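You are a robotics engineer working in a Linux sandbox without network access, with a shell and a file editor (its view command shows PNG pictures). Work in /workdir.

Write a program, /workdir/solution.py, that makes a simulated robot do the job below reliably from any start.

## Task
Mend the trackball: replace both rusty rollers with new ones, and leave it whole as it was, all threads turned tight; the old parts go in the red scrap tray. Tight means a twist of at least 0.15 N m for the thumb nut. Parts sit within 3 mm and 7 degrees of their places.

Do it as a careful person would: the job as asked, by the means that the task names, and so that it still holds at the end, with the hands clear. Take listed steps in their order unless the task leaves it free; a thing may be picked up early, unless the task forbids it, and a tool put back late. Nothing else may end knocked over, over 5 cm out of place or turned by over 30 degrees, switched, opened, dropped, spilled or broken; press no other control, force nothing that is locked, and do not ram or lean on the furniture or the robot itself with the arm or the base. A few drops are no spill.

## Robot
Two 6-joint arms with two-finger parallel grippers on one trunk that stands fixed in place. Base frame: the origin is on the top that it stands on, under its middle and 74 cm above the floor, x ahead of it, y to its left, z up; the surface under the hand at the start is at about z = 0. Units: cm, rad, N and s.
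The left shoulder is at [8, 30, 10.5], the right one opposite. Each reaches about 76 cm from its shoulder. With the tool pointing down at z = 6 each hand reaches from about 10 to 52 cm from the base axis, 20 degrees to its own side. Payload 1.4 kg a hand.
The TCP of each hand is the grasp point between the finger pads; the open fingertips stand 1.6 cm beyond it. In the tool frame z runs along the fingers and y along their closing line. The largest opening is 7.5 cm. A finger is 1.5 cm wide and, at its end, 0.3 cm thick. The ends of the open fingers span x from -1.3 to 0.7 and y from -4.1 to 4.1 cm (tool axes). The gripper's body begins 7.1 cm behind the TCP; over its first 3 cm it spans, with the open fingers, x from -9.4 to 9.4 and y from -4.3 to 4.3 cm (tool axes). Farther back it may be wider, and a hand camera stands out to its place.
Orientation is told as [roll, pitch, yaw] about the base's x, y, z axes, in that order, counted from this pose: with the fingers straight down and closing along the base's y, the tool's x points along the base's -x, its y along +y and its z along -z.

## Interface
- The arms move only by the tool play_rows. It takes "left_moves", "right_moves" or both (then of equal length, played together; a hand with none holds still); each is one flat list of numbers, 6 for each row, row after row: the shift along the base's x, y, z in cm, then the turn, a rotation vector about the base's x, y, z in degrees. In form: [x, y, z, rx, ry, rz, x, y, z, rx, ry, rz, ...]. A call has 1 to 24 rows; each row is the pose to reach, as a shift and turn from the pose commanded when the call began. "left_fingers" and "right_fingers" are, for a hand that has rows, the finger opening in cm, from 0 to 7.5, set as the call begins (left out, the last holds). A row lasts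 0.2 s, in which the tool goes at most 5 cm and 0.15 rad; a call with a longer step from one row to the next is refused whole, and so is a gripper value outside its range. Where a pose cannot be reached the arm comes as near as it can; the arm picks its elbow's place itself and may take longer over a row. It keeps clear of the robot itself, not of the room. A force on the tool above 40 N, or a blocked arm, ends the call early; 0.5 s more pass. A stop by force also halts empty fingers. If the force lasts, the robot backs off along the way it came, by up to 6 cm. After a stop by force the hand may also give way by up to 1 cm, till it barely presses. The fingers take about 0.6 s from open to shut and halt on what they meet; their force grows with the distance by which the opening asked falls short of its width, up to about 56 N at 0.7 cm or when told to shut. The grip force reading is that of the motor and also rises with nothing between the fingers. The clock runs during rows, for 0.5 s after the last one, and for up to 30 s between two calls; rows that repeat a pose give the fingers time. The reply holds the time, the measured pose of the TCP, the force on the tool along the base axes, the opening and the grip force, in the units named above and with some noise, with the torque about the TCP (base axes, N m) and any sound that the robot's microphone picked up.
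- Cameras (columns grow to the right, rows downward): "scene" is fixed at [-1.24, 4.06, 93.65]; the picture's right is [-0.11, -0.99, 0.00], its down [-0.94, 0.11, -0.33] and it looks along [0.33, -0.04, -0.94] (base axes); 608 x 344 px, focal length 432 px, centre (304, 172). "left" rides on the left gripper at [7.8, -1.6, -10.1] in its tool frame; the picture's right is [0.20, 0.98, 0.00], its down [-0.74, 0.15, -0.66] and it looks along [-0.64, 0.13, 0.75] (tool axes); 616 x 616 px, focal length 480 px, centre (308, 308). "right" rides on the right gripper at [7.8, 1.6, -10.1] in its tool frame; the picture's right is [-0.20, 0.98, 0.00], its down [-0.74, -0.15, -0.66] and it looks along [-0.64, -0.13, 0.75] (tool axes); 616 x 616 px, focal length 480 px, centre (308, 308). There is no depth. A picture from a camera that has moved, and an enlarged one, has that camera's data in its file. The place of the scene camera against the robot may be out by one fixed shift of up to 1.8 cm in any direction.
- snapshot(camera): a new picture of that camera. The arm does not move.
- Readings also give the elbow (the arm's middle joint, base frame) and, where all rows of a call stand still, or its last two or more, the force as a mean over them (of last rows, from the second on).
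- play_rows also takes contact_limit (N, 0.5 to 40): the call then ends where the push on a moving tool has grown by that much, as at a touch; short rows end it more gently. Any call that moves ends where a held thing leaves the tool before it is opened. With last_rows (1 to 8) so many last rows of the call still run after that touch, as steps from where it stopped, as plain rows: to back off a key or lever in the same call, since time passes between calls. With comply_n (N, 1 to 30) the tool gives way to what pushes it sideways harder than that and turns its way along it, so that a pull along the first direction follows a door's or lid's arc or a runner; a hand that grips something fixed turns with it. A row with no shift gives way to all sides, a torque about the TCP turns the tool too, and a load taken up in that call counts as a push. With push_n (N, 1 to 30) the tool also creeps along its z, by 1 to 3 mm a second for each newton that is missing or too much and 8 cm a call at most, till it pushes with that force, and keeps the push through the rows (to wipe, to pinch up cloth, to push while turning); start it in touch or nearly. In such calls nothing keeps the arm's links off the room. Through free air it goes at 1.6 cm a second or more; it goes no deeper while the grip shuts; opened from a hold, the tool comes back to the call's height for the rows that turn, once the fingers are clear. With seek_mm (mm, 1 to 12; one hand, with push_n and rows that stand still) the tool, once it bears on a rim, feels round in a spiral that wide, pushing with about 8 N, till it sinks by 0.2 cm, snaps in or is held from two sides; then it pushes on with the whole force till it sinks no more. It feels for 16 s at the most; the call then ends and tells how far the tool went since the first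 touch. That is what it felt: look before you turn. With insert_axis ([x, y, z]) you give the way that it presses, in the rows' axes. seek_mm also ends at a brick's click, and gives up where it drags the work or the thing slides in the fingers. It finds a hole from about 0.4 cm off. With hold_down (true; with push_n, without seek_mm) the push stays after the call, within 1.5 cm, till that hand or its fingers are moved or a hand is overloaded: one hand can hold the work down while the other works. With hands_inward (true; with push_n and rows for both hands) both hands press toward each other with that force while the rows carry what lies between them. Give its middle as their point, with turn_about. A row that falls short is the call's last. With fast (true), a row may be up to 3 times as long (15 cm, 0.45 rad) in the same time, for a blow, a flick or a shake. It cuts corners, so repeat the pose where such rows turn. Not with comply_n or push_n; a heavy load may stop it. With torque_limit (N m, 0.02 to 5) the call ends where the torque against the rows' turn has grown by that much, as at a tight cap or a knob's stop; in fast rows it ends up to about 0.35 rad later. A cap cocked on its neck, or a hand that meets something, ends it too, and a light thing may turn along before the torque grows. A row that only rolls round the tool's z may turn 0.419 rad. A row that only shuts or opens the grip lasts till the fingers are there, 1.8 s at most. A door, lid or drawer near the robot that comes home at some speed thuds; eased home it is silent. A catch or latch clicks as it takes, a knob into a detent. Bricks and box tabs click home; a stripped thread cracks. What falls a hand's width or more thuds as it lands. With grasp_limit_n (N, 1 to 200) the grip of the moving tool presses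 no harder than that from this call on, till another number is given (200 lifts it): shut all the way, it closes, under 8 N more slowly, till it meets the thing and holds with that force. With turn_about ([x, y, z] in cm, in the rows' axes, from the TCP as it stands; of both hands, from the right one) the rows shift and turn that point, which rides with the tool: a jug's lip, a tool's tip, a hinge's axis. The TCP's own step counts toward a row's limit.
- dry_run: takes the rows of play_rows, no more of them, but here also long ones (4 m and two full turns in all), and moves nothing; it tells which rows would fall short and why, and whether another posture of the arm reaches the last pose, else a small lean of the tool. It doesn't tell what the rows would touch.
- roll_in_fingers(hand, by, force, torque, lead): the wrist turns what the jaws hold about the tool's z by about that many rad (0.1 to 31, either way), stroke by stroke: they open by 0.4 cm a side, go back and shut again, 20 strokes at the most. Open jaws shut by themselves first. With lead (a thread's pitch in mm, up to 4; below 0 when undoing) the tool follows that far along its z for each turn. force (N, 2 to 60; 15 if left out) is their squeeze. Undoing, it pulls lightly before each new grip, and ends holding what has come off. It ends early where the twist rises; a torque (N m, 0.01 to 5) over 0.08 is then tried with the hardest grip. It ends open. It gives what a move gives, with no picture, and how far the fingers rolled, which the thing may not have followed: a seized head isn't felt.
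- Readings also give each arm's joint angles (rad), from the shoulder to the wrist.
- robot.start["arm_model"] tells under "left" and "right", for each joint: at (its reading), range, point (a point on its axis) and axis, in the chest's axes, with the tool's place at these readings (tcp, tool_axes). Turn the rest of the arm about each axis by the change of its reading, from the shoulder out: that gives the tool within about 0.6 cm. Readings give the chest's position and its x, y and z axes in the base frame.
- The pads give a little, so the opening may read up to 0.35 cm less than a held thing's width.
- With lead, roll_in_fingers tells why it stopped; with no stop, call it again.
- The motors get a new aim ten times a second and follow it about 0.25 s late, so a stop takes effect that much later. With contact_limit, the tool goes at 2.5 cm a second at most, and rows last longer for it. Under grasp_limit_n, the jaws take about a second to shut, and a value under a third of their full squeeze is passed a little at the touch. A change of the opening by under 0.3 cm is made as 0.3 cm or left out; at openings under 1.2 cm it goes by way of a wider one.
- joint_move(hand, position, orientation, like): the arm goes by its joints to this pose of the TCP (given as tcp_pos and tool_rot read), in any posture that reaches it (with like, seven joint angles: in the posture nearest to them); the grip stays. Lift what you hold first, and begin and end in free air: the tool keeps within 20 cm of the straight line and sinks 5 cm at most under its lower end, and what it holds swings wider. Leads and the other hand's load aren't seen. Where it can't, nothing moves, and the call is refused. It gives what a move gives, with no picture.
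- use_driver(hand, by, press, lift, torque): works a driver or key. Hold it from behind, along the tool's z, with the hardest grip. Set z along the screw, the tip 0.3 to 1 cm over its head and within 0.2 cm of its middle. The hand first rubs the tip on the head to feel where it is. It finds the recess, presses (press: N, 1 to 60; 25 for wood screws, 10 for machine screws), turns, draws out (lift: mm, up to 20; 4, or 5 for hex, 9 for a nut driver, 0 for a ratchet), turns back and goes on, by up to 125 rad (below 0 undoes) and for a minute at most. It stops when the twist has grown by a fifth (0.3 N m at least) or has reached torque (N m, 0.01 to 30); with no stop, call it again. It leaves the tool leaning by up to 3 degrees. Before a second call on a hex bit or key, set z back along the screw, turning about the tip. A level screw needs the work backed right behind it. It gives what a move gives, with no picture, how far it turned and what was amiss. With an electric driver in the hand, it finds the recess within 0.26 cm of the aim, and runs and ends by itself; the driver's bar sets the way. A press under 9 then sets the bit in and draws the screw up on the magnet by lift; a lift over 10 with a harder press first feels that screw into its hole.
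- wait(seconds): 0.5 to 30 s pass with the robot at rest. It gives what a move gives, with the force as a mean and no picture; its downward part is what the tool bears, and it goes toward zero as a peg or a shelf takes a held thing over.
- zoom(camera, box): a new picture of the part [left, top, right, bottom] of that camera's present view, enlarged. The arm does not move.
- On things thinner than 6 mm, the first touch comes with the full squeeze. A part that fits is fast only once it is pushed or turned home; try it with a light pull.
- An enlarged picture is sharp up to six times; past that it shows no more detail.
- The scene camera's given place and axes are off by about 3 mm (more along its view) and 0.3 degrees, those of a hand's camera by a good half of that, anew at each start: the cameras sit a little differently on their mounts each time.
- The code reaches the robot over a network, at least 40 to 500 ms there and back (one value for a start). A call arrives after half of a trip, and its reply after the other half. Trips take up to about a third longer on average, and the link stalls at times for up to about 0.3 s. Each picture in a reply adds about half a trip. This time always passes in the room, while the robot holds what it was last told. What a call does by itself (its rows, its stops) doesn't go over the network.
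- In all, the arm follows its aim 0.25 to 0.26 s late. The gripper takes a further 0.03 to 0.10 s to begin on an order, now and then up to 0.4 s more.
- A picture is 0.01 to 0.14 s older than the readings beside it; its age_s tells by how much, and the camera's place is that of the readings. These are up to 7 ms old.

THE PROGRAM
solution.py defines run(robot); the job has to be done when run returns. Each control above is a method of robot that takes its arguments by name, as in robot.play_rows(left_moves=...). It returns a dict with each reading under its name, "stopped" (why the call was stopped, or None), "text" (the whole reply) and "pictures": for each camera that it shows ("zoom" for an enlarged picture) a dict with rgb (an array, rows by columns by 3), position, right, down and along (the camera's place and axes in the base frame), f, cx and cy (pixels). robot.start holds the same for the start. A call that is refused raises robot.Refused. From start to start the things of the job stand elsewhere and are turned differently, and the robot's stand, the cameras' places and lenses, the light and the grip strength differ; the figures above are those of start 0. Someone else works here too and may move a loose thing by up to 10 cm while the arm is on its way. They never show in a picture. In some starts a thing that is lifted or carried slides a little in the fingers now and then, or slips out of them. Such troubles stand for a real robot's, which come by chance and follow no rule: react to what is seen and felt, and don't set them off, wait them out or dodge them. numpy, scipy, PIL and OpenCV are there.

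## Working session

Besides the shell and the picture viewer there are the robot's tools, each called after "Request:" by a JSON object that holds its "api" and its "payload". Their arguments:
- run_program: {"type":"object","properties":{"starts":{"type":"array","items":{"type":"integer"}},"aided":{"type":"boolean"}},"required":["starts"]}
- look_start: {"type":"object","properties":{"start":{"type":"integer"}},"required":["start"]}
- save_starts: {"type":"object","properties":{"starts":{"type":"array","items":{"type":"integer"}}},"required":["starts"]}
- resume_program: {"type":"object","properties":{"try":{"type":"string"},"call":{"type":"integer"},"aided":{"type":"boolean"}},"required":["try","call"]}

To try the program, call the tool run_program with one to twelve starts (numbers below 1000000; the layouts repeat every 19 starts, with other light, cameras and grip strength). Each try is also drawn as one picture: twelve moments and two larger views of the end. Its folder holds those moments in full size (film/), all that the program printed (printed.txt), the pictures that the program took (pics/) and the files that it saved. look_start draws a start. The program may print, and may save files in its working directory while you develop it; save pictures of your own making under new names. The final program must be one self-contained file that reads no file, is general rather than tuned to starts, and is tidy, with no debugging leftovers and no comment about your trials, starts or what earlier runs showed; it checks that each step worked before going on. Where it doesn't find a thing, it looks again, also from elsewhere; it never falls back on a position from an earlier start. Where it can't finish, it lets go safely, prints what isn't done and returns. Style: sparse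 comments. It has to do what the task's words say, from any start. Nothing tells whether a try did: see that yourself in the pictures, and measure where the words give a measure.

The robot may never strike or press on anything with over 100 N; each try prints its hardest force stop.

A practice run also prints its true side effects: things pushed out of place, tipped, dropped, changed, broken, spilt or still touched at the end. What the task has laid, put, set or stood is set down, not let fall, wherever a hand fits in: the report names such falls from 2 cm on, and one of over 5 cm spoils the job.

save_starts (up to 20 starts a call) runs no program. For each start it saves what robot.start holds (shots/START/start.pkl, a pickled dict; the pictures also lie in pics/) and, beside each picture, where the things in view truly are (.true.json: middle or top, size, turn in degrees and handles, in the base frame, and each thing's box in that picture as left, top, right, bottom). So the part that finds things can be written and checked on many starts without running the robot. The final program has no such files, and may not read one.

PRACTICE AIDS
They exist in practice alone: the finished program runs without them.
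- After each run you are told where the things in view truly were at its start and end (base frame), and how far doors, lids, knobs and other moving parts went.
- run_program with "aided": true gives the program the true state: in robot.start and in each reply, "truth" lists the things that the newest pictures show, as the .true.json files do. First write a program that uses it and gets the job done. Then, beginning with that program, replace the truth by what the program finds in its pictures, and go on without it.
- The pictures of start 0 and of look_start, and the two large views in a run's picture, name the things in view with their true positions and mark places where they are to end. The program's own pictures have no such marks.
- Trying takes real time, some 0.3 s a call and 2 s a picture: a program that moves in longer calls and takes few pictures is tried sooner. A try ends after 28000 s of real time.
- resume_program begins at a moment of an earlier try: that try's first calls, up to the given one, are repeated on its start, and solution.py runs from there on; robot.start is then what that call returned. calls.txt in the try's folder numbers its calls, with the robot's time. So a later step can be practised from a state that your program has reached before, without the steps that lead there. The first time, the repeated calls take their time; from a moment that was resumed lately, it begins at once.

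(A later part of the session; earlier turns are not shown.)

```bash
cd /workdir; cat src/a_geom.py src/b_models.py src/c_view.py
```

```text
import cv2
import numpy as np
from scipy.optimize import least_squares
from scipy.spatial.transform import Rotation

inv, norm, rad = np.linalg.inv, np.linalg.norm, np.radians
X, Y, Z = np.eye(3)
DOWN = np.diag([-1.0, 1.0, -1.0])
HERE = np.eye(4)
HANDS = ("left", "right")


class Mishap(Exception):
    """A step went wrong; it may be tried again."""


# ---------------------------------------------------------------- geometry

def turn(w):
    return cv2.Rodrigues(np.asarray(w, float))[0]


def rotvec(R):
    return Rotation.from_matrix(R[:3, :3]).as_rotvec()


def frame(p=(0, 0, 0), R=np.eye(3)):
    M = np.eye(4)
    M[:3, :3], M[:3, 3] = R, p
    return M


def flat(x, y, z=0.0, yaw=0.0):
    return frame((x, y, z), turn(Z * yaw))


def spun(axis, degrees):
    return frame(R=turn(axis * rad(degrees)))


def apply(M, P):
    return np.asarray(P, float) @ M[:3, :3].T + M[:3, 3]


def nudge(M, d):
    """M shifted by d[:3] and turned by d[3:] about its own origin, in the outer axes."""
    return frame(M[:3, 3] + d[:3], turn(d[3:]) @ M[:3, :3])


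def raised(M, height):
    return frame(M[:3, 3] + Z * height, M[:3, :3])


def gap(A, B):
    return np.r_[A[:3, 3] - B[:3, 3], rotvec(A[:3, :3] @ B[:3, :3].T)]


def unit(v):
    return v / (norm(v, axis=-1, keepdims=True) + 1e-12)


def heading(v):
    return np.arctan2(v[1], v[0])


def wrap(a, period=2 * np.pi):
    return (a + period / 2) % period - period / 2


# ---------------------------------------------------------------- shapes

def segment(a, b, step):
    a, b = np.asarray(a, float), np.asarray(b, float)
    n = max(2, int(norm(b - a) / step))
    return np.c_[a + np.outer((np.arange(n) + 0.5) / n, b - a), np.tile(unit(b - a), (n, 1))]


def circle(centre, radius, axis, step):
    u = unit(np.cross(axis, np.eye(3)[np.argmin(np.abs(axis))]))
    v = np.cross(axis, u)
    a = np.linspace(0, 2 * np.pi, max(16, int(2 * np.pi * radius / step)), endpoint=False)[:, None]
    return np.c_[centre + radius * (np.cos(a) * u + np.sin(a) * v), np.cos(a) * v - np.sin(a) * u]


def rectangle(x, y, z, step, corner=0.0):
    return np.vstack([segment((corner - x, s * y, z), (x - corner, s * y, z), step) for s in (-1, 1)]
                     + [segment((s * x, corner - y, z), (s * x, y - corner, z), step) for s in (-1, 1)])


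class Solid:
    """A box, cylinder or sphere along the axes: `curved` lists the axes across which it is round."""

    def __init__(self, centre, half, curved=(), step=None):
        self.centre, self.half = np.array(centre, float), np.array(half, float)
        self.curved, self.step = list(curved), step
        self.straight = [k for k in range(3) if k not in curved]

    def edges(self, eye):
        c, h, step = self.centre, self.half, self.step
        if not self.curved:
            out = []
            for k in range(3):
                along, u, v = np.roll(np.diag(h), -k, 0)
                out += [segment(c + i * u + j * v - along, c + i * u + j * v + along, step)
                        for i in (-1, 1) for j in (-1, 1)]
            return out
        r = h[self.curved[0]]
        to_eye = eye - c
        to_eye[self.straight] = 0
        s = min(r / norm(to_eye), 1.0)
        middle, reach = c + unit(to_eye) * r * s, r * np.sqrt(1 - s * s)
        if not self.straight:
            return [circle(middle, reach, unit(to_eye), step)]
        axis = np.eye(3)[self.straight[0]]
        end, side = axis * h, np.cross(axis, unit(to_eye)) * reach
        return ([circle(c + i * end, r, axis, step) for i in (-1, 1)]
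                + [segment(middle + i * side - end, middle + i * side + end, step) for i in (-1, 1)])

    def hides(self, eye, P):
        half = self.half - 0.012
        o, d = (eye - self.centre) / half, (P - eye) / half
        first, last = np.zeros(len(P)), np.ones(len(P))
        for k in self.straight:
            t = (np.array([[-1], [1]]) - o[k]) / np.where(d[:, k] == 0, 1e-12, d[:, k])
            first, last = np.maximum(first, t.min(0)), np.minimum(last, t.max(0))
        if self.curved:
            o, d = o[self.curved], d[:, self.curved]
            a, b = (d * d).sum(1) + 1e-12, d @ o
            root = np.sqrt(np.maximum(b * b - a * (o @ o - 1), 0))
            first, last = np.maximum(first, (-b - root) / a), np.minimum(last, (-b + root) / a)
        return first < last

    def distance(self, P):
        d = np.abs(P - self.centre)
        out = (d - self.half)[:, self.straight]
        if self.curved:
            out = np.c_[out, norm(d[:, self.curved], axis=1) - self.half[self.curved[0]]]
        return norm(np.maximum(out, 0), axis=1) + np.minimum(out.max(1), 0)

    def skin(self):
        U = np.stack(np.meshgrid(*[np.linspace(-1, 1, 3 + int(1.4 * h)) for h in self.half]), -1).reshape(-1, 3)
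        U = U[np.abs(U).max(1) == 1]
        U[:, self.curved] = unit(U[:, self.curved])
        return self.centre + U * self.half


def box(x, y, z, step=None):
    span = np.array([x, y, z], float)
    return Solid(span.mean(1), np.abs(span[:, 1] - span[:, 0]) / 2, (), step)


def peg(x, y, z, radius, step=None):
    return Solid((x, y, np.mean(z)), (radius, radius, (z[1] - z[0]) / 2), (0, 1), step)


def rod(x, radius, step=None):
    return Solid((np.mean(x), 0, 0), ((x[1] - x[0]) / 2, radius, radius), (1, 2), step)


def walls(x, y, z, thick):
    return ([box((-x, x), (s * y, s * (y - thick)), z) for s in (-1, 1)]
            + [box((s * x, s * (x - thick)), (-y, y), z) for s in (-1, 1)])


class Shape:
    """Solids (those with a step show their edges) and further edges, as points with tangents."""

    def __init__(self, solids, lines=()):
        self.solids, self.lines = list(solids), list(lines)
        self.skin = np.vstack([np.zeros((0, 3))] + [s.skin() for s in self.solids])
        P = np.vstack([self.skin] + [E[:, :3] for E in self.lines])
        self.bounds = box(*zip(P.min(0) - 0.1, P.max(0) + 0.1))

    def hides(self, eye, P):
        hidden = self.bounds.hides(eye, P)
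        if hidden.any():
            Q = P[hidden]
            hidden[hidden] = np.any([np.zeros(len(Q), bool)] + [s.hides(eye, Q) for s in self.solids], axis=0)
        return hidden

    def edges(self, eye):
        E = np.vstack(self.lines + [e for s in self.solids if s.step for e in s.edges(eye)])
        return E[~self.hides(eye, E[:, :3])]

    def distance(self, P):
        d = self.bounds.distance(P)
        near = d < 3
        if near.any():
            d[near] = np.min([s.distance(P[near]) for s in self.solids], axis=0)
        return d


class Group:
    """Shapes, each with its pose."""

    def __init__(self, items):
        self.items = [(shape, M, inv(M)) for shape, M in items]

    def hides(self, eye, P):
        hidden = np.zeros(len(P), bool)
        for shape, _, back in self.items:
            hidden |= shape.hides(apply(back, eye), apply(back, P))
        return hidden

    def edges(self, eye):
        out = []
        for shape, M, back in self.items:
            E = shape.edges(apply(back, eye))
            out.append(np.c_[apply(M, E[:, :3]), E[:, 3:] @ M[:3, :3].T])
        E = np.vstack(out)
        return E[~self.hides(eye, E[:, :3])]

    def distance(self, P):
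        return np.min([shape.distance(apply(back, P)) for shape, _, back in self.items], axis=0)


# ---------------------------------------------------------------- the hand

TIP = 1.48


def pointing(yaw, lean=0.0, towards=None):
    """Fingers down with the camera facing along yaw, then their tips leant towards a heading."""
    towards = yaw if towards is None else towards
    return turn(lean * np.array([np.sin(towards), -np.cos(towards), 0])) @ turn(Z * yaw) @ DOWN


def facing(M):
    return heading(M[:3, 1]) - np.pi / 2


def finger_points(width, side):
    """Corners of one finger: along its outer edge on the camera's side, then along its pad's far edge."""
    P = np.array([(0.66, 0.267, 1.38), (0.685, 0.708, -1.21), (0.675, 1.644, -3.42),
                  (-0.89, -0.039, 1.18), (-4.36, 0.134, -2.92), (0.5, -0.039, TIP), (-0.65, -0.039, TIP),
                  (0.664, 0.02, TIP), (0.664, 0.15, TIP)])
    return (P + (0, width / 2, 0)) * (1, side, 1)


def fingers(width):
    return Shape([], [segment(P[a], P[b], step) for P in (finger_points(width, s) for s in (-1, 1))
                      for a, b, step in ((0, 1, 0.2), (1, 2, 0.2), (3, 4, 0.2), (5, 6, 0.18), (7, 8, 0.04))])


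def hand_points(*widths):
    P = [(x, y, z) for x in (-9.4, -4.7, 0, 4.7, 9.4) for y in (-4.5, 0, 4.5) for z in (-7.1, -12)]
    for z in (TIP, 1.1, 0.6, 0, -0.7, -1.5, -2.4, -3.4, -5):
        far, thick = max(-0.65 - 0.84 * (TIP - z), -5.5), np.interp(z, (-5, -3.4, -1.2, TIP), (2.3, 1.65, 0.7, 0.27))
        for x in np.linspace(far, 0.68, 5):
            P += [(x, s * (w / 2 + np.interp(x, (far, 0), (0.25, thick))), z) for s in (-1, 1) for w in widths]
    return np.array(P)


LINK = Solid((0, 0, 0), [4.5] * 3, (0, 1, 2))
HAND = Shape([box((-9.4, 9.4), (-5, 5), (-26, -7)), box((-5.5, 1), (-5.5, 5.5), (-7, TIP))])


# ---------------------------------------------------------------- the parts, in the trackball's frame

BOARD_Z, FLOOR_Z, LID_Z, HALF, TRAY_FLOOR = 1.4, 2.0, 6.3, 6.4, 0.3
BOARD_HALF = np.array([15.0, 37.0])
STUDS = [flat(-5, 5, LID_Z), flat(5, -5, LID_Z)]
SEATS = [flat(3.35, 0, 3.6, np.pi / 2), flat(0, 3.35, 3.6)]
BALL_SEAT, BALL_REST = flat(0, 0, 4.92), flat(9, 14, 4.66)
THREAD, LEAD = 0.56, 0.1 / (2 * np.pi)
TIGHT = (0.42, 0.3)  # N m as read, at once or over a long turn: 0.15, the joints' friction and a margin


def bearings(foot):
    solids = []
    for s, stop in ((1, -0.12), (-1, -0.5)):
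        x = (1.2 * s, 1.7 * s)
        solids += [box(x, (-1.08, 1.08), (-foot, -0.82), 0.3), box((1.77 * s, 2.06 * s), (-0.6, 0.6), (-foot, stop), 0.3)]
        solids += [box(x, (0.85 * t, 1.08 * t), (-0.82, -0.17), 0.3) for t in (-1, 1)]
    return Shape(solids)


BOARD = Shape([box((-15, 15), (-37, 37), (0, BOARD_Z), 0.8)])
BLOCKS = Shape([box(*((6.43 * s, 7.55 * s), (-1.79, 1.79))[::k], (BOARD_Z, 2.37), 0.4) for s in (-1, 1) for k in (-1, 1)])
RING = Shape([peg(9, 14, (BOARD_Z, 2.22), 1.89, 0.3)], [circle((9, 14, 2.22), 1.49, Z, 0.3)])
BASE = Shape(walls(HALF, HALF, (BOARD_Z, 4), 0.4)
             + [peg(*M[:2, 3], z, r, 0.2) for M in STUDS for z, r in (((FLOOR_Z, 5.97), 0.67), ((5.97, 6.83), 0.29))],
             [rectangle(h, h, z, 0.35) for h, z in ((HALF, 4), (6, 4), (6, FLOOR_Z), (HALF, BOARD_Z))])
CRADLES = [(bearings(1.8), flat(x, y, 3.2, np.pi / 2)) for x, y in ((-2.5, -19), (-10, -19), (-1.5, 32.5), (-9, 32.5))]
AROUND = [(shape, HERE) for shape in (BOARD, BLOCKS, RING)] + CRADLES
INSIDE = [(bearings(1.6), M) for M in SEATS]
IDLER = (Shape([rod((-0.75, 0.75), 0.7)]), flat(-2.37, -2.37, 3.6, -np.pi / 4))
LEAFLET = (Shape([box((0, 1), (-25, 25), (0, 33))]), frame((15, 0, 0), turn(Y * 0.61)))
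WALL = (Shape([box((-50, 50), (-60, -52), (0, 70))]), HERE)
TRUNK = Shape([peg(0, 0, (0, 70), 4.5)] + [box((-4, 11), (20 * s, 40 * s), (0, 2)) for s in (-1, 1)]
              + [peg(6, 30 * s, (0, 14), 6) for s in (-1, 1)])


def ground(P):
    return np.where(np.all(np.abs(np.asarray(P)[..., :2]) < BOARD_HALF, -1), BOARD_Z, 0.0)


class Part:
    """A kind of thing: how it looks, how it lies, and how it may be held.

    paints: points of each colour; the first colour, at `key`, is what a search starts from.
    holds: (cost, the tool's pose on it); spins: turns that leave it the same; loose: axes it is seen to turn about.
    rise: how far it is lifted straight up; stops: heights at which it is lined up on its way into a seat.
    """

    def __init__(self, name, shape, paints, key, rest, yaws, loose, grain,
                 holds=(), spins=(HERE,), width=0.0, opening=0.0, force=30, rise=2.5, seats=(), stops=(), length=0.0):
        self.name, self.shape, self.key, self.rest, self.grain = name, shape, np.array(key, float), rest, grain
        self.paints = {colour: np.array(P, float)[:, :3] for colour, P in paints.items()}
        self.yaws, self.loose, self.spins = rad(np.array(yaws, float)), np.array(loose, float), spins
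        self.holds = [(cost, inv(M)) for cost, M in holds]
        self.width, self.opening, self.force, self.rise = width, opening, force, rise
        self.seats, self.stops, self.length = seats, stops, length

    def lying(self, x, y, yaw=0.0, z=None):
        return flat(x, y, ground((x, y)) if z is None else z, yaw) @ self.rest

    def propped(self, pose, height):
        """A level pose and, where the part's far end is over another level, the pose tipped onto that."""
        ends = apply(pose, [self.key, self.key + self.length * X])
        step = np.diff(height(ends))[0]
        if not 0.5 < abs(step) < 2:
            return [pose]
        return [pose, pose @ frame(self.key, turn(-Y * step / self.length)) @ frame(-self.key)]

    def off(self, pose, place):
        """How far a pose lies from a place, and by what angle that can be seen."""
        turned = [np.arccos(np.clip(pose[:3, k] @ place[:3, k], -1, 1)) for k in range(3) if np.delete(self.loose, k).all()]
        return norm(pose[:3, 3] - place[:3, 3]), max(turned, default=0.0)

    def slack(self, pose, shift, turns, axes=np.eye(3)):
        """Likely errors along and about the given axes, less the turns that can't be seen."""
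        seen = pose[:3, :3] @ np.diag(self.loose) @ pose[:3, :3].T
        out = np.zeros((6, 6))
        out[:3, :3], out[3:, 3:] = axes * shift, seen @ (axes * turns)
        return out


def grip_at(point, pitch, yaw=0, pad=(0, 0, 0)):
    return frame(point, pointing(rad(yaw), rad(pitch))) @ frame(-np.array(pad))


def roller(name, colour):
    shape = Shape([rod((-1.2, 1.2), 0.7, 0.15), rod((1.2, 1.7), 0.8, 0.15), rod((-1.7, -1.2), 0.8, 0.15),
                   rod((-2.9, -1.7), 0.3, 0.15), rod((-3.1, -2.9), 1.3, 0.15)])
    paints = {"black": np.vstack([circle(X * x, 0.62, X, 1) for x in (-3.1, -2.9)]),
              colour: np.vstack([circle(X * x, 0.7, X, 1) for x in (-0.9, -0.5, 0.5, 0.9)])}
    holds = [(abs(pitch - 10) / 15 + yaw / 180, grip_at((0, 0, 0), pitch, yaw, (-0.25, 0, TIP - 0.6)))
             for yaw in (0, 180) for pitch in (10, 5, 15, 0, 20, 26, -8)]
    return Part(name, shape, paints, (-3, 0, 0), frame((0, 0, 0.98), turn(Y * 0.107)), range(0, 360, 15), (0, 1, 1), 0.4,
                holds, [spun(X, a) for a in range(-32, 33, 4)], width=1.32, opening=2.8,
                seats=SEATS, stops=(1.0, 0.5, 0.2), length=4.5)


NEW, RUSTY = roller("new roller", "grey"), roller("rusty roller", "orange")
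NUT = Part("thumb nut", Shape([peg(0, 0, (0, 1.18), 1.235, 0.15)], [circle((0, 0, 1.18), 0.3, Z, 0.15)]),
           {"black": circle((0, 0, 1.18), 0.8, Z, 1)}, (0, 0, 1.1), HERE, [0], (1, 1, 0), 0.3,
           [(pitch / 15, grip_at((0, 0, 1.75), pitch, 0, (-0.2, 0, 0))) for pitch in range(0, 22, 3)],
           [spun(Z, a) for a in range(0, 360, 15)], width=2.27, opening=3.7, seats=STUDS, stops=(0.7, 0.25))
BALL = Part("ball", Shape([Solid((0, 0, 0), [2.86] * 3, (0, 1, 2), 0.25)]),
< truncated lines 361-367 >
... 5.15 * s), (LID_Z, 7.3), 0.25) for s in (-1, 1)],
                            [circle((0, 0, LID_Z), 2.75, Z, 0.3)] + [circle(M[:3, 3], 0.37, Z, 0.15) for M in STUDS]),
             {"pale": circle((0, 0, LID_Z), 3.7, Z, 1)}, (0, 3.6, LID_Z), flat(0, 0, -4), range(-90, 90, 10), (1, 1, 1), 0.8,
             [(abs(pitch - 6) / 15, grip_at((x * s, 4.7 * s, 7.98), pitch, yaw + 90 - 90 * s))
              for s in (1, -1) for x, yaw in ((0.2, 0), (1.0, 180)) for pitch in range(0, 25, 3)],
             width=0.9, opening=2.4, force=200, rise=5.0, seats=(HERE,), stops=(3.2, 1.4, 1.1, 0.6))
TRAY = Part("scrap tray", Shape(walls(7.3, 4.85, (0, 2.48), 0.15),
                                [rectangle(x, y, z, 0.3, 0.9) for x, y, z in ((7.5, 5, 2.48), (7.23, 4.74, 2.48), (7.3, 4.85, 0))]),
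            {"red": rectangle(6, 3.7, 2.5, 1.5)}, (0, 0, 1.5), HERE, range(0, 180, 10), (1, 1, 1), 0.8)
WHOLE = Part("trackball", Group(AROUND + [(BASE, HERE), (COVER.shape, HERE), (BALL.shape, BALL_SEAT)]
                                + [(NUT.shape, M) for M in STUDS]),
             {"orange": apply(BALL_SEAT, BALL.paints["orange"]), "grey": COVER.paints["pale"],
              "black": np.vstack([apply(M, NUT.paints["black"]) for M in STUDS])},
             (0, 0, 7), HERE, range(-45, 46, 5), (1, 1, 1), 0.8)


# ---------------------------------------------------------------- fitting shapes to pictures

def sample(image, uv):
    uv = np.asarray(uv, np.float32)
    return cv2.remap(image, uv[..., 0], uv[..., 1], cv2.INTER_LINEAR, borderMode=cv2.BORDER_REPLICATE)


class View:
    """A picture, its camera's pose, and the part of it that the fingers leave free."""

    def __init__(self, picture):
        self.rgb, self.f = picture["rgb"], picture["f"]
        self.middle = np.array([picture["cx"], picture["cy"]]) - 0.5
        u, _, v = np.linalg.svd(np.c_[picture["right"], picture["down"], picture["along"]])
        self.pose = frame(picture["position"], u @ v)
        self.size = np.array(self.rgb.shape[1::-1])
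        self.free = np.ones(self.rgb.shape[:2], np.uint8)
        self.screens, self.maps, self.masks = Group([]), {}, {}
        self.tone = cv2.GaussianBlur(np.sqrt(self.rgb.astype(np.float32) + 6), (0, 0), 0.9)

    def pixels(self, Q):
        return Q[..., :2] / np.maximum(Q[..., 2:], 0.5) * self.f + self.middle

    def project(self, P):
        return self.pixels(apply(inv(self.pose), P))

    def on_plane(self, uv, z):
        uv = np.asarray(uv, float)
        ray = np.concatenate([(uv - self.middle) / self.f, np.ones_like(uv[..., :1])], -1) @ self.pose[:3, :3].T
        return self.pose[:3, 3] + ray * ((z - self.pose[2, 3]) / np.minimum(ray[..., 2:], -1e-3))

    def shows(self, uv, margin=3):
        inside = np.all((uv >= margin) & (uv < self.size - 1 - margin), -1)
        i = np.clip(np.rint(uv), 0, self.size - 1).astype(int)
        return inside & (self.free[i[..., 1], i[..., 0]] > 0)

    def sees(self, P):
        seen = self.shows(self.project(P))
        seen[seen] = ~self.screens.hides(self.pose[:3, 3], P[seen])
        return seen

    def block(self, points, margin=7):
        hull = cv2.convexHull(np.rint(self.project(points)).astype(np.int32))
        cv2.fillConvexPoly(self.free, hull, 0)
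        cv2.polylines(self.free, [hull], True, 0, margin)

    def edges(self, shape, M):
        """The shape's edge points that can be seen when it stands at M, in its own frame."""
        E = shape.edges(apply(inv(M), self.pose[:3, 3]))
        return E[self.sees(apply(M, E[:, :3]))]

    def mask(self, colour):
        """Where the picture has a colour; tint and brightness are judged against the blue board."""
        if not self.masks:
            r, g, b = np.moveaxis(2 * np.log(self.tone), 2, 0)
            r, b = r - g, b - g
            blue = (r < -0.06) & (r > -0.33) & (b > 0.01) & (b < 0.28) & (g > 4.2) & (self.free > 0)
            uv = np.argwhere(blue[::4, ::4])[:, ::-1] * 4
            u, v = uv[ground(self.on_plane(uv, BOARD_Z)) > 0].T
            r0, b0, g0 = (np.median(c[v, u]) for c in (r, b, g)) if len(u) > 300 else (-0.17, 0.11, np.percentile(g, 70))
            plain = (np.abs(r) < 0.36) & (np.abs(b) < 0.36)
            dark = np.full(g.shape, g0 - 0.6)
            for tinted in (r > 0.76, r < -0.36):  # the tray and the table lend black things their colour
                dark[tinted] = np.median(np.r_[g[tinted], g0]) - 0.5
            self.masks = {"black": (np.abs(b) < 0.3) & (cv2.erode(g, np.ones((3, 3))) < dark),
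                          "grey": plain & (g > g0 - 1.1),
                          "pale": plain & (r - b > r0 - b0 + 0.17) & (g > g0 - 0.9),
                          "orange": (r > 0.36) & (b < -0.22 * r - 0.15), "red": (r > 0.6) & (b > -0.22 * r - 0.1),
                          "bare": (np.hypot(r - r0, b - b0) < 0.11) & (g > g0 - 1.0) | (r < -0.4)}
        return self.masks[colour]

    def share(self, colour, P, unseen=0.5):
        """The share of the points (last but one axis) that show in a colour."""
        uv = self.project(P)
        i = np.clip(np.rint(uv), 0, self.size - 1).astype(int)
        return np.where(self.shows(uv), self.mask(colour)[i[..., 1], i[..., 0]], unseen).mean(-1)

    def normals(self, E, M):
        uv = self.project(apply(M, E[:, :3]))
        t = unit(self.project(apply(M, E[:, :3] + 0.01 * E[:, 3:6])) - uv)
        return uv, t[:, ::-1] * (1, -1)

    def edge_maps(self, spread):
        """Edge strength from 0 to 1 for each of 12 directions, spread over so many pixels."""
        if not self.maps:
            gx, gy = (cv2.Sobel(self.tone, cv2.CV_32F, *k, scale=1 / 8) for k in ((1, 0), (0, 1)))
            xx, xy, yy = (gx * gx).sum(2), (gx * gy).sum(2), (gy * gy).sum(2)
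            self.maps[0] = []
            for a in np.arange(12) * np.pi / 12:
                c, s = np.float32(np.cos(a)), np.float32(np.sin(a))
                across = np.maximum(c * c * xx + 2 * c * s * xy + s * s * yy, 0)
                e = np.maximum(np.sqrt(across) - 2 * np.sqrt(np.maximum(xx + yy - across, 0)) - 0.04, 0)
                self.maps[0].append(e / (e + 0.2) * self.free)
        if spread not in self.maps:
            disc = cv2.getStructuringElement(cv2.MORPH_RECT, (2 * (spread // 2) + 1,) * 2)
            self.maps[spread] = np.array([cv2.blur(cv2.dilate(m, disc), disc.shape) for m in self.maps[0]])
        return self.maps[spread]

    def scores(self, E, poses, spread):
        """How well the edge points E lie on the picture's edges, for each of many poses."""
        C = inv(self.pose) @ poses
        Q = E[:, :3] @ C[:, :3, :3].transpose(0, 2, 1) + C[:, None, :3, 3]
        uv = self.pixels(Q)
        t = self.pixels(Q + 0.01 * E[:, 3:6] @ C[:, :3, :3].transpose(0, 2, 1)) - uv
        way = np.rint(np.arctan2(-t[..., 0], t[..., 1]) * 12 / np.pi).astype(int) % 12
        i = np.clip(np.rint(uv), 0, self.size - 1).astype(int)
        return np.where(self.shows(uv), self.edge_maps(spread)[way, i[..., 1], i[..., 0]], 0.15).mean(1)

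    def offsets(self, uv, n, reach):
        """For each point, how far along n the best edge lies, and its strength from 0 to 1."""
        d = np.arange(-reach - 1, reach + 1.01, 0.5)
        line = uv[:, None] + n[:, None] * d[:, None]
        t = (n[:, ::-1] * (1, -1))[:, None]
        colour = sum(sample(self.tone, line + k * t) for k in (-1.5, 0, 1.5)) / 3
        g = norm(colour[:, 2:] - colour[:, :-2], axis=2)
        mid, d = g[:, 1:-1], d[2:-2]
        peak = (mid >= g[:, :-2]) & (mid > g[:, 2:])
        strength = np.maximum(mid - 0.05, 0) / (mid + 0.15) * peak
        k = np.argmax(strength * np.exp(-0.5 * (d / (0.7 * reach)) ** 2), 1)
        rows = np.arange(len(uv))
        a, b, c = g[rows, k], g[rows, k + 1], g[rows, k + 2]
        return d[k] + 0.25 * np.clip((a - c) / np.minimum(a - 2 * b + c, -1e-6), -1, 1), strength[rows, k]


class Fit:
    """A shape's pose near a guess. The columns of `slack` are its likely errors: shifts and turns."""

    def __init__(self, views, shape, guess, slack):
        self.views, self.shape, self.guess = views, shape, guess
        self.slack = np.diag(slack) if np.ndim(slack) == 1 else slack
        self.u, self.quality = np.zeros(self.slack.shape[1]), 0.0

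    @property
    def pose(self):
        return nudge(self.guess, self.slack @ self.u)

    def poses(self, U):
        D = U @ self.slack.T
        out = np.tile(self.guess, (len(U), 1, 1))
        out[:, :3, :3] = Rotation.from_rotvec(D[:, 3:]).as_matrix() @ self.guess[:3, :3]
        out[:, :3, 3] += D[:, :3]
        return out

    def rows(self, view, E):
        """Pixels and normals of the edge points, and how they move along these with each column."""
        uv, n = view.normals(E, self.pose)
        moved = self.poses(self.u + 1e-3 * np.eye(len(self.u)))
        return uv, n, np.array([((view.project(apply(M, E[:, :3])) - uv) * n).sum(1) for M in moved]).T * 1e3

    def search(self, tries=4):
        """Annealed random search, then a fine fit from several of its best ends."""
        rng, count, size = np.random.default_rng(0), 1500, len(self.u)
        edges = [view.edges(self.shape, self.guess) for view in self.views]
        edges = [(v, E[::len(E) // 150 + 1]) for v, E in zip(self.views, edges) if len(E) > 8]
        if not edges:
            return self.refine()
        J = np.vstack([self.rows(v, E)[2] for v, E in edges])
        H = J.T @ J / len(J)
        U = rng.standard_normal((2 * count, size))
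        U[0] = 0
        for spread in [s for s in (24, 16, 12, 8, 6) if s < 1.2 * np.sqrt(np.trace(H))] + [4, 2]:
            step = np.linalg.cholesky(inv(H * size / (0.6 * spread) ** 2 + 4 * np.eye(size)))
            for _ in range(2):
                score = np.mean([v.scores(E, self.poses(U), spread) for v, E in edges], 0) - 0.003 * (U * U).sum(1)
                best = self.distinct(U[np.argsort(-score)[:300]], H, 0.4 * spread, 40)
                U = np.vstack([best, np.repeat(best, count // len(best), 0)])
                U[len(best):] += rng.standard_normal((len(U) - len(best), size)) @ step.T
        ends = []
        for self.u in list(self.distinct(best, H, 3.0, tries)) + [np.zeros(size)]:
            self.refine((4, 3, 2))
            ends.append((self.quality - 0.003 * self.u @ self.u, self.u))
        self.u = max(ends, key=lambda e: e[0])[1]
        return self.refine((2, 2))

    @staticmethod
    def distinct(U, H, apart, count):
        kept = []
        while len(U) and len(kept) < count:
            kept.append(U[0])
            U = U[np.einsum("ij,jk,ik->i", U - U[0], H, U - U[0]) > apart ** 2]
        return np.array(kept)

    def refine(self, reaches=(8, 6, 4, 3, 2, 2)):
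        self.quality, self.count, self.covariance = 0.0, 0, self.slack @ self.slack.T
        for reach in reaches:
            J, d, w = [], [], []
            for view in self.views:
                E = view.edges(self.shape, self.pose)
                if len(E):
                    uv, n, moves = self.rows(view, E)
                    offset, strength = view.offsets(uv, n, reach)
                    J.append(moves), d.append(offset), w.append(strength)
            if sum(map(len, d)) < 10:
                self.quality = 0.0
                break
            J, d, w = np.vstack(J), np.concatenate(d), np.concatenate(w)
            du = np.zeros(len(self.u))
            for width in (reach, 0.6 * reach, 0.4 * reach, 0.4 * reach):
                # neighbouring points err together, so each counts for little
                k = 0.2 * w / (1 + ((d - J @ du) / width) ** 2) ** 2
                A = J.T @ (J * k[:, None]) + np.eye(len(du))
                du = np.linalg.solve(A, J.T @ (k * d) - self.u)
            self.u = self.u + du
            self.quality, self.count = np.mean(w * np.exp(-0.5 * ((d - J @ du) / 1.2) ** 2)), len(d)
            self.covariance = self.slack @ inv(A) @ self.slack.T
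        return self


def painted(view, part, pose):
    """How well the worst of a part's colours agrees with the view."""
    shares = []
    for colour, P in part.paints.items():
        P = apply(pose, P[~part.shape.hides(apply(inv(pose), view.pose[:3, 3]), P)])
        P = P[view.sees(P)]
        if len(P) > 2:
            shares.append(view.share(colour, P))
    return min(shares, default=0.0)


def match(view, part, guess, slack, least=0.4, wide=True):
    """A fit of the part near a guess, if its edges and colours agree with the view."""
    fit = Fit([view], part.shape, guess, slack)
    fit = fit.search() if wide else fit.refine((5, 4, 3, 2, 2))
    fit.share = fit.count / len(part.shape.edges(apply(inv(fit.pose), view.pose[:3, 3])))
    if fit.quality > least and fit.share > 0.25 and (fit.quality > 0.66 or painted(view, part, fit.pose) > 0.6):
        return fit


def hunches(view, part, height, allowed, most=5):
    """Likely poses of a part anywhere in a view, the best first."""
    eye, uv = view.pose[:3, 3], np.argwhere((view.mask(next(iter(part.paints))) & (view.free > 0))[::2, ::2])[:, ::-1] * 2
    lift = apply(part.rest, part.key)[2]
    P = view.on_plane(uv, lift + BOARD_Z)
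    P = view.on_plane(uv, lift + height(P)[:, None])
    P = P[allowed(P)]
    P = P[np.unique(np.rint(P[:, :2] / part.grain), axis=0, return_index=True)[1]]
    blocks, found = np.unique(P[:, :2] // max(8, norm(eye) / 5), axis=0, return_inverse=True)[1].ravel(), []
    for Q in (P[blocks == k] for k in np.unique(blocks)):
        spread = int(np.clip(0.6 * part.grain * view.f / norm(Q[0] - eye) + 1, 1, 8)) * 2
        for yaw in part.yaws:
            poses = np.tile(flat(0, 0, 0, yaw) @ part.rest, (len(Q), 1, 1))
            poses[:, :3, 3] = Q - poses[0, :3, :3] @ part.key
            own = apply(inv(poses.mean(0)), eye)
            colour = np.ones(len(Q))
            for name, points in part.paints.items():
                points = points[~part.shape.hides(own, points)]
                if len(points):
                    colour *= view.share(name, points @ poses[0, :3, :3].T + poses[:, None, :3, 3])
            if colour.max() > 0.4:
                E, poses, colour = part.shape.edges(own), poses[colour > 0.4], colour[colour > 0.4]
                score = view.scores(E[::len(E) // 90 + 1], poses, spread) * np.sqrt(colour)
                found += [(score[k], poses[k]) for k in np.argsort(-score)[:2] if score[k] > 0.25]
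    kept = []
    for _, M in sorted(found, key=lambda f: -f[0]):
        if len(kept) < most and all(norm(gap(M, N) * (1, 1, 1, 3, 3, 3)) > 4 * part.grain for N in kept):
            kept.append(M)
    return kept


def detect(view, part, height, allowed):
    """Fits of the part anywhere in a view."""
    fits = [match(view, part, M, part.slack(M, (0.6, 0.6, 0.6), np.array([0.4, 0.4, 0.35]) / (1 + 5 * part.grain)))
            for level in hunches(view, part, height, allowed) for M in part.propped(level, height)]
    return [fit for fit in fits if fit]
```

```bash
cd /workdir; cat src/d_arm.py; sed -n 140,152p src/b_models.py
```

```text
# ---------------------------------------------------------------- arms

JOINTS = [0, 1, 3, 4, 5, 6]
FRICTION = np.array([4.0, 10.0, 6.0, 4.5, 5.0, 4.5]) * 1e-3
BENT = 0.35
PLAY = np.array([2.0, 4.0, 3.0, 3.0, 3.0, 3.0]) * 1e-3


def read_tool(reply, hand):
    return frame(reply[hand + "_tcp_pos"], Rotation.from_euler("xyz", reply[hand + "_tool_rot"]).as_matrix() @ DOWN)


def lever(r):
    """Turns a shift and turn about one point into those about a point r from it."""
    A = np.eye(6)
    A[:3, 3:] = np.cross(np.eye(3), r).T
    return A


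def blend(a, b, step=0.12):
    n = int(np.abs((b - a) * (1.4, 1.4, 1.2, 1, 1, 0.9)).max() / step) + 1
    return [a + (b - a) * (k + 1) / n for k in range(n)]


def root(covariance):
    value, axes = np.linalg.eigh(covariance)
    return axes * np.sqrt(np.maximum(value, 1e-12))


class Arm:
    """One arm, commanded in the trackball's frame. A filter learns from pictures how its readings err."""

    def __init__(self, robot, hand):
        self.robot, self.hand, self.reply = robot, hand, robot.start
        model, chest = robot.start["arm_model"][hand], robot.start
        body = frame(chest["chest position"], np.array(chest["chest axes"]).T)
        self.zero, self.range = np.array(model["at"])[JOINTS], np.array(model["range"])[JOINTS]
        self.points = apply(body, model["point"])[JOINTS]
        self.axes = unit(np.array(model["axis"])[JOINTS] @ body[:3, :3].T)
        self.home = body @ frame(model["tcp"], Rotation.from_matrix(np.array(model["tool_axes"]).T).as_matrix())
        self.q = self.invert(read_tool(robot.start, hand), self.zero, self.read)
        self.aim, self.way = self.q.copy(), np.zeros(6)
        self.lag = np.array([-FRICTION, FRICTION])
        self.stated_mount = inv(read_tool(robot.start, hand)) @ View(robot.start["pictures"][hand]).pose
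        self.mount, self.base, self.calibrated = self.stated_mount, np.eye(4), False
        # errors: lasting joint offsets, passing ones, the stand's place, the camera's mount, the case's play
        self.error = np.zeros(27)
        self.doubt = np.diag(np.r_[0.025, 0.025, 0.03, 0.04, 0.05, 0.05, PLAY,
                                   2.0, 2.0, 0.2, 0.003, 0.003, 0.05, [0.06] * 3, [0.003] * 3, 0.04, 0.04, 0.004] ** 2)
        self.parked = self.above(frame((25, 33 * np.sign(self.points[0, 1]), 10), pointing(0)), 5)

    @property
    def width(self):
        return self.reply[self.hand + "_width"]

    @property
    def stand(self):
        return nudge(self.base, self.error[12:18])

    @property
    def shoulder(self):
        return apply(self.stand, self.points[0])

    def chain(self, q):
        M, axes, points = np.eye(4), [], []
        for axis, point, angle in zip(self.axes, self.points, q - self.zero):
            axes.append(M[:3, :3] @ axis), points.append(apply(M, point))
            R = turn(axis * angle)
            M = M @ frame(point - R @ point, R)
        return M @ self.home, axes, points

    def joints(self, q):
        return apply(self.stand, self.chain(q)[2])

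    def elbow_room(self, q):
        return WALL[0].distance(self.joints(q)[2:3])[0] - 5.5

    def read(self, q):
        """The tool's pose as the motors tell it, and its Jacobian."""
        M, axes, points = self.chain(q)
        return M, np.vstack([np.cross(axes, M[:3, 3] - points).T, np.transpose(axes)])

    def true(self, q):
        M, J = self.read(q + self.error[:6] + self.error[6:12])
        B = self.stand
        return B @ M, np.vstack([B[:3, :3] @ J[:3], B[:3, :3] @ J[3:]])

    @property
    def tool(self):
        return self.true(self.q)[0]

    @property
    def lens(self):
        return nudge(self.mount, self.error[18:24])

    @staticmethod
    def invert(goal, q, model):
        weight = np.array([1, 1, 1, 20, 20, 20])
        for _ in range(30):
            M, J = model(q)
            e, J = gap(goal, M) * weight, J * weight[:, None]
            if norm(e) < 2e-3:
                return q
            step = np.linalg.solve(J.T @ J + 0.3 * np.eye(6), J.T @ e)
            q = q + step * min(1, 0.4 / np.abs(step).max())
        return None

    def solve(self, goal, margin=0.025):
        """Joint angles that bring the tool to the goal, or None."""
        B = inv(self.stand) @ goal
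        out = heading(B[:3, 3] - self.points[0])
        q = self.zero.copy()
        q[0] += out * self.axes[0, 2]
        q[5] += wrap(heading(B[:3, 1]) - np.pi / 2 - out) * self.axes[5, 2]
        q = self.invert(goal, q, self.true)
        if q is None or q[2] < BENT or self.elbow_room(q) < 2.5:
            return None
        return q if np.all((q > self.range[:, 0] + margin) & (q < self.range[:, 1] - margin)) else None

    def outward(self, point):
        return heading(np.asarray(point[:2]) - self.shoulder[:2])

    def yaw_at(self, place):
        """The way the hand faces, counted within half a turn of the way to a place."""
        out = self.outward(place[:3, 3])
        return out + wrap(facing(self.tool) - out)

    def upright(self, point, yaw, least=0, most=40, margin=0.04):
        """The tool's pose at a point, leant outward no more than the wrist needs, or None."""
        for lean in range(least, most + 1, 2):
            M = frame(point, pointing(yaw, rad(lean), self.outward(point)))
            if self.solve(M, margin) is not None:
                return M

    def note(self, reply):
        self.reply = reply
        self.moved_to(self.invert(read_tool(reply, self.hand), self.aim, self.read))
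        return reply

    def moved_to(self, q):
        keep = np.ones(27)
        keep[6:12] = np.exp(-norm((q - self.q) * (1, 1, 1, 1, 1, 0.3)) / 0.25)
        self.error *= keep
        self.doubt *= np.outer(keep, keep)
        self.doubt[6:12, 6:12] += np.diag(PLAY ** 2 * (1 - keep[6:12] ** 2))
        self.q = q

    def send(self, aims, opening=None, **options):
        """Plays joint aims as rows, split where a step is too long."""
        poses, last, stride = [], self.aim, 3 if options.get("fast") else 1
        for aim in aims:
            d = gap(self.read(aim)[0], self.read(last)[0])
            n = int(max(norm(d[:3]) / 4.8, norm(d[3:]) / 0.147) / stride) + 1
            poses += [last + (aim - last) * (k + 1) / n for k in range(n)]
            last = aim
        if opening is not None:
            options[self.hand + "_fingers"] = float(np.clip(opening, 0, 7.5))
        for k in range(0, len(poses), 24):
            origin = self.read(self.aim)[0]
            rows = np.array([gap(self.read(q)[0], origin) for q in poses[k:k + 24]])
            rows[:, 3:] = np.degrees(rows[:, 3:])
            reply = self.robot.play_rows(**{self.hand + "_moves": rows.ravel().tolist()}, **options)
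            self.aim = poses[k:k + 24][-1]
            self.note(reply)
            if reply["stopped"] or "out of reach" in reply["text"]:
                self.aim = self.q.copy()
                return False
        return True

    def follow(self, path, learn=True, **options):
        """Leads the joints along a path, with each aim ahead by what friction takes."""
        steps = np.diff([self.q] + list(path), axis=0)
        aims, way = [], np.zeros(6)
        for q, step in zip(path, steps):
            way = np.where(np.abs(step) > 3e-4, np.sign(step), way)
            aims.append(q + np.where(way > 0, self.lag[1], np.where(way < 0, self.lag[0], self.lag.mean(0))))
        done = self.send(aims, **options)
        if done and learn:
            for j in np.flatnonzero(np.abs(steps.sum(0)) > 0.015):
                side = int(way[j] > 0)
                self.lag[side, j] += 0.3 * np.clip(self.aim[j] - self.q[j] - self.lag[side, j], -0.006, 0.006)
        self.way = np.where(way != 0, way, self.way)
        return done

    def line(self, goal, step=2.0):
        start = self.tool
        d = gap(goal, start)
        n = int(max(norm(d[:3]) / step, norm(d[3:]) / 0.13)) + 1
        path = [self.q]
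        for k in range(n):
            path.append(self.invert(nudge(start, d * (k + 1) / n), path[-1], self.true))
            if path[-1] is None:
                raise Mishap("a place is out of the arm's reach")
        return [np.clip(q, self.range[:, 0] + 0.012, self.range[:, 1] - 0.012) for q in path[1:]]

    def slide(self, goal, step=2.0, **options):
        return self.follow(self.line(goal, step), **options)

    def lifted(self, q, height):
        """The same posture with the tool at least so high, leant outward where the arm needs it."""
        M = self.true(q)[0]
        M, across = raised(M, max(height - M[2, 3], 0)), flat(0, 0, 0, self.outward(M[:3, 3]))[:3, 1]
        for lean in np.arange(0, 1.2, 0.04):
            higher = self.invert(nudge(M, np.r_[0, 0, 0, -lean * across]), q, self.true)
            if higher is not None and higher[2] > min(BENT, q[2] - 0.01):
                return np.clip(higher, self.range[:, 0] + 0.02, self.range[:, 1] - 0.02)
        raise Mishap("the arm can't rise there")

    def above(self, goal, height):
        q = self.solve(goal, 0.0)
        if q is None:
            raise Mishap("a place is out of the arm's reach")
        return self.lifted(q, goal[2, 3] + height)

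    def settle(self, goal, within=0.04, tries=5):
        """Trims the tool's place, mostly with the wrist, whose friction leaves the finest steps."""
        push = np.zeros(6)
        for _ in range(tries):
            M, J = self.true(self.q)
            e = gap(goal, M)
            if norm(e[:3] * (1, 1, 0.3)) < within and norm(e[3:]) < 0.02 or norm(e[:3]) > 0.8:
                break
            weight = np.array([1, 1, 0.3, 2, 2, 2])
            free = np.ones(6, bool)
            for _ in range(2):
                step = np.zeros(6)
                step[free] = np.linalg.lstsq(J[:, free] * weight[:, None], e * weight, rcond=None)[0]
                free &= np.abs(step) > (0.003, 0.005, 0.004, 0, 0, 0.005)
            way = np.sign(step) * (np.abs(step) > 8e-4)
            push = np.where(way == np.sign(push), push + 0.7 * step, 1e-6 * way)
            aim = self.q + step + push + np.where(way > 0, self.lag[1], np.where(way < 0, self.lag[0], self.lag.mean(0)))
            self.send([np.clip(aim, self.range[:, 0] + 0.004, self.range[:, 1] - 0.004)])
        return gap(goal, self.tool)

    def grip(self, opening, force=200):
        self.send([self.q + self.lag.mean(0)] * 2, opening, grasp_limit_n=force)
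        return self.width

    def look(self):
        view = View(self.robot.snapshot(camera=self.hand)["pictures"][self.hand])
        self.moved_to(self.invert(view.pose @ inv(self.stated_mount), self.q, self.read))
        view.pose = self.lens
        view.free[int(0.78 * view.size[1]):] = 0
        for side in (-1, 1):
            P = finger_points(self.width, side)
            heel = np.array([(0.7, 2.3, -5), (0.7, 0, -5), (-5.5, 0, -5), (0.7, 2.3, -7), (0.7, 0, -7), (-5.5, 0, -7)])
            heel = (heel + (0, self.width / 2, 0)) * (1, side, 1)
            view.block(P[[0, 1, 3, 4, 5, 6, 7, 8]])
            view.block(np.vstack([P[[1, 2, 4, 7]], heel]))
        view.pose = self.tool @ self.lens
        return view

    def find_mount(self, picture):
        """Measures where the camera sits, from the open fingers in its picture."""
        view = View(picture)
        view.pose = self.stated_mount
        fit = Fit([view], fingers(self.width), np.eye(4), np.r_[[0.2] * 3, [0.002] * 3]).search()
        self.mount = inv(fit.pose) @ self.stated_mount
        return fit.quality

    def allow(self, shift, angle, play=False):
        """Allows that the board may have been pushed so far, or the case within its play on the board."""
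        H = np.zeros((27, 3))
        H[[12, 13, 17, 24, 25, 26], [0, 1, 2] * 2] = np.outer((1, play), (shift, shift, angle)).ravel()
        H[12:14, 2] = np.cross(Z * angle, self.base[:3, 3])[:2]
        self.doubt += H @ H.T

    def sensitivity(self, on_board):
        """How landmarks seem to shift and turn about their origin with each of the errors."""
        M, J = self.true(self.q)
        eye = (M @ self.lens)[:3, 3]
        J = lever(-M[:3, 3]) @ J
        return np.c_[-J, -J, -lever(-self.base[:3, 3]), -lever(-eye) @ np.kron(np.eye(2), M[:3, :3]),
                     np.eye(6)[:, [0, 1, 5]] * on_board]

    def sight(self, view, shape, on_board, least=0.35):
        """Fits landmarks in the view and corrects the arm and the view by them. None if they aren't seen."""
        H, guess = self.sensitivity(on_board), flat(*self.error[24:26], 0, self.error[26]) if on_board else HERE
        expected = H @ self.doubt @ H.T
        loose = expected + np.diag(np.r_[[0.05] * 3, [0.002] * 3] ** 2)
        fit = Fit([view], shape, guess, root(loose))
        if len(view.edges(shape, guess)) < 40:
            return None
        if norm(loose[:3, :3]) < 0.3 ** 2:
            fit.refine()
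        if fit.quality < 0.5:
            fit = Fit([view], shape, guess, root(2 * loose)).search()
        if fit.quality < least or fit.count < 40:
            return None
        prior = inv(fit.slack @ fit.slack.T)
        learnt = inv(fit.covariance) - prior
        noise = inv(learnt + 1e-3 * prior)
        seen = noise @ inv(fit.covariance) @ gap(fit.pose, guess)
        gain = self.doubt @ H.T @ inv(expected + noise)
        self.error += gain @ seen
        self.doubt = (np.eye(27) - gain @ H) @ self.doubt
        view.pose = self.tool @ self.lens
        return fit

NEW, RUSTY = roller("new roller", "grey"), roller("rusty roller", "orange")
NUT = Part("thumb nut", Shape([peg(0, 0, (0, 1.18), 1.235, 0.15)], [circle((0, 0, 1.18), 0.3, Z, 0.15)]),
           {"black": circle((0, 0, 1.18), 0.8, Z, 1)}, (0, 0, 1.1), HERE, [0], (1, 1, 0), 0.3,
           [(pitch / 15, grip_at((0, 0, 1.75), pitch, 0, (-0.2, 0, 0))) for pitch in range(0, 22, 3)],
           [spun(Z, a) for a in range(0, 360, 15)], width=2.27, opening=3.7, seats=STUDS, stops=(0.7, 0.25))
BALL = Part("ball", Shape([Solid((0, 0, 0), [2.86] * 3, (0, 1, 2), 0.25)]),
            {"orange": np.vstack([circle(Z * z, r, Z, 1) for z, r in ((2.7, 0.95), (2.05, 2.0))])},
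            (0, 0, 0), flat(0, 0, 2.86), [0], (0, 0, 0), 0.6,
            [(pitch / 15, grip_at((0, 0, 0), pitch, 0, (-0.1, 0, TIP - 0.52 + 0.008 * pitch))) for pitch in range(0, 25, 4)],
            [spun(Z, a) for a in range(0, 360, 15)], width=5.62, opening=7.0, rise=3.5,
            seats=(BALL_SEAT, BALL_REST), stops=(0.9,))
COVER = Part("cover", Shape([box((-HALF, HALF), (-HALF, HALF), (4, LID_Z), 0.35)]
```

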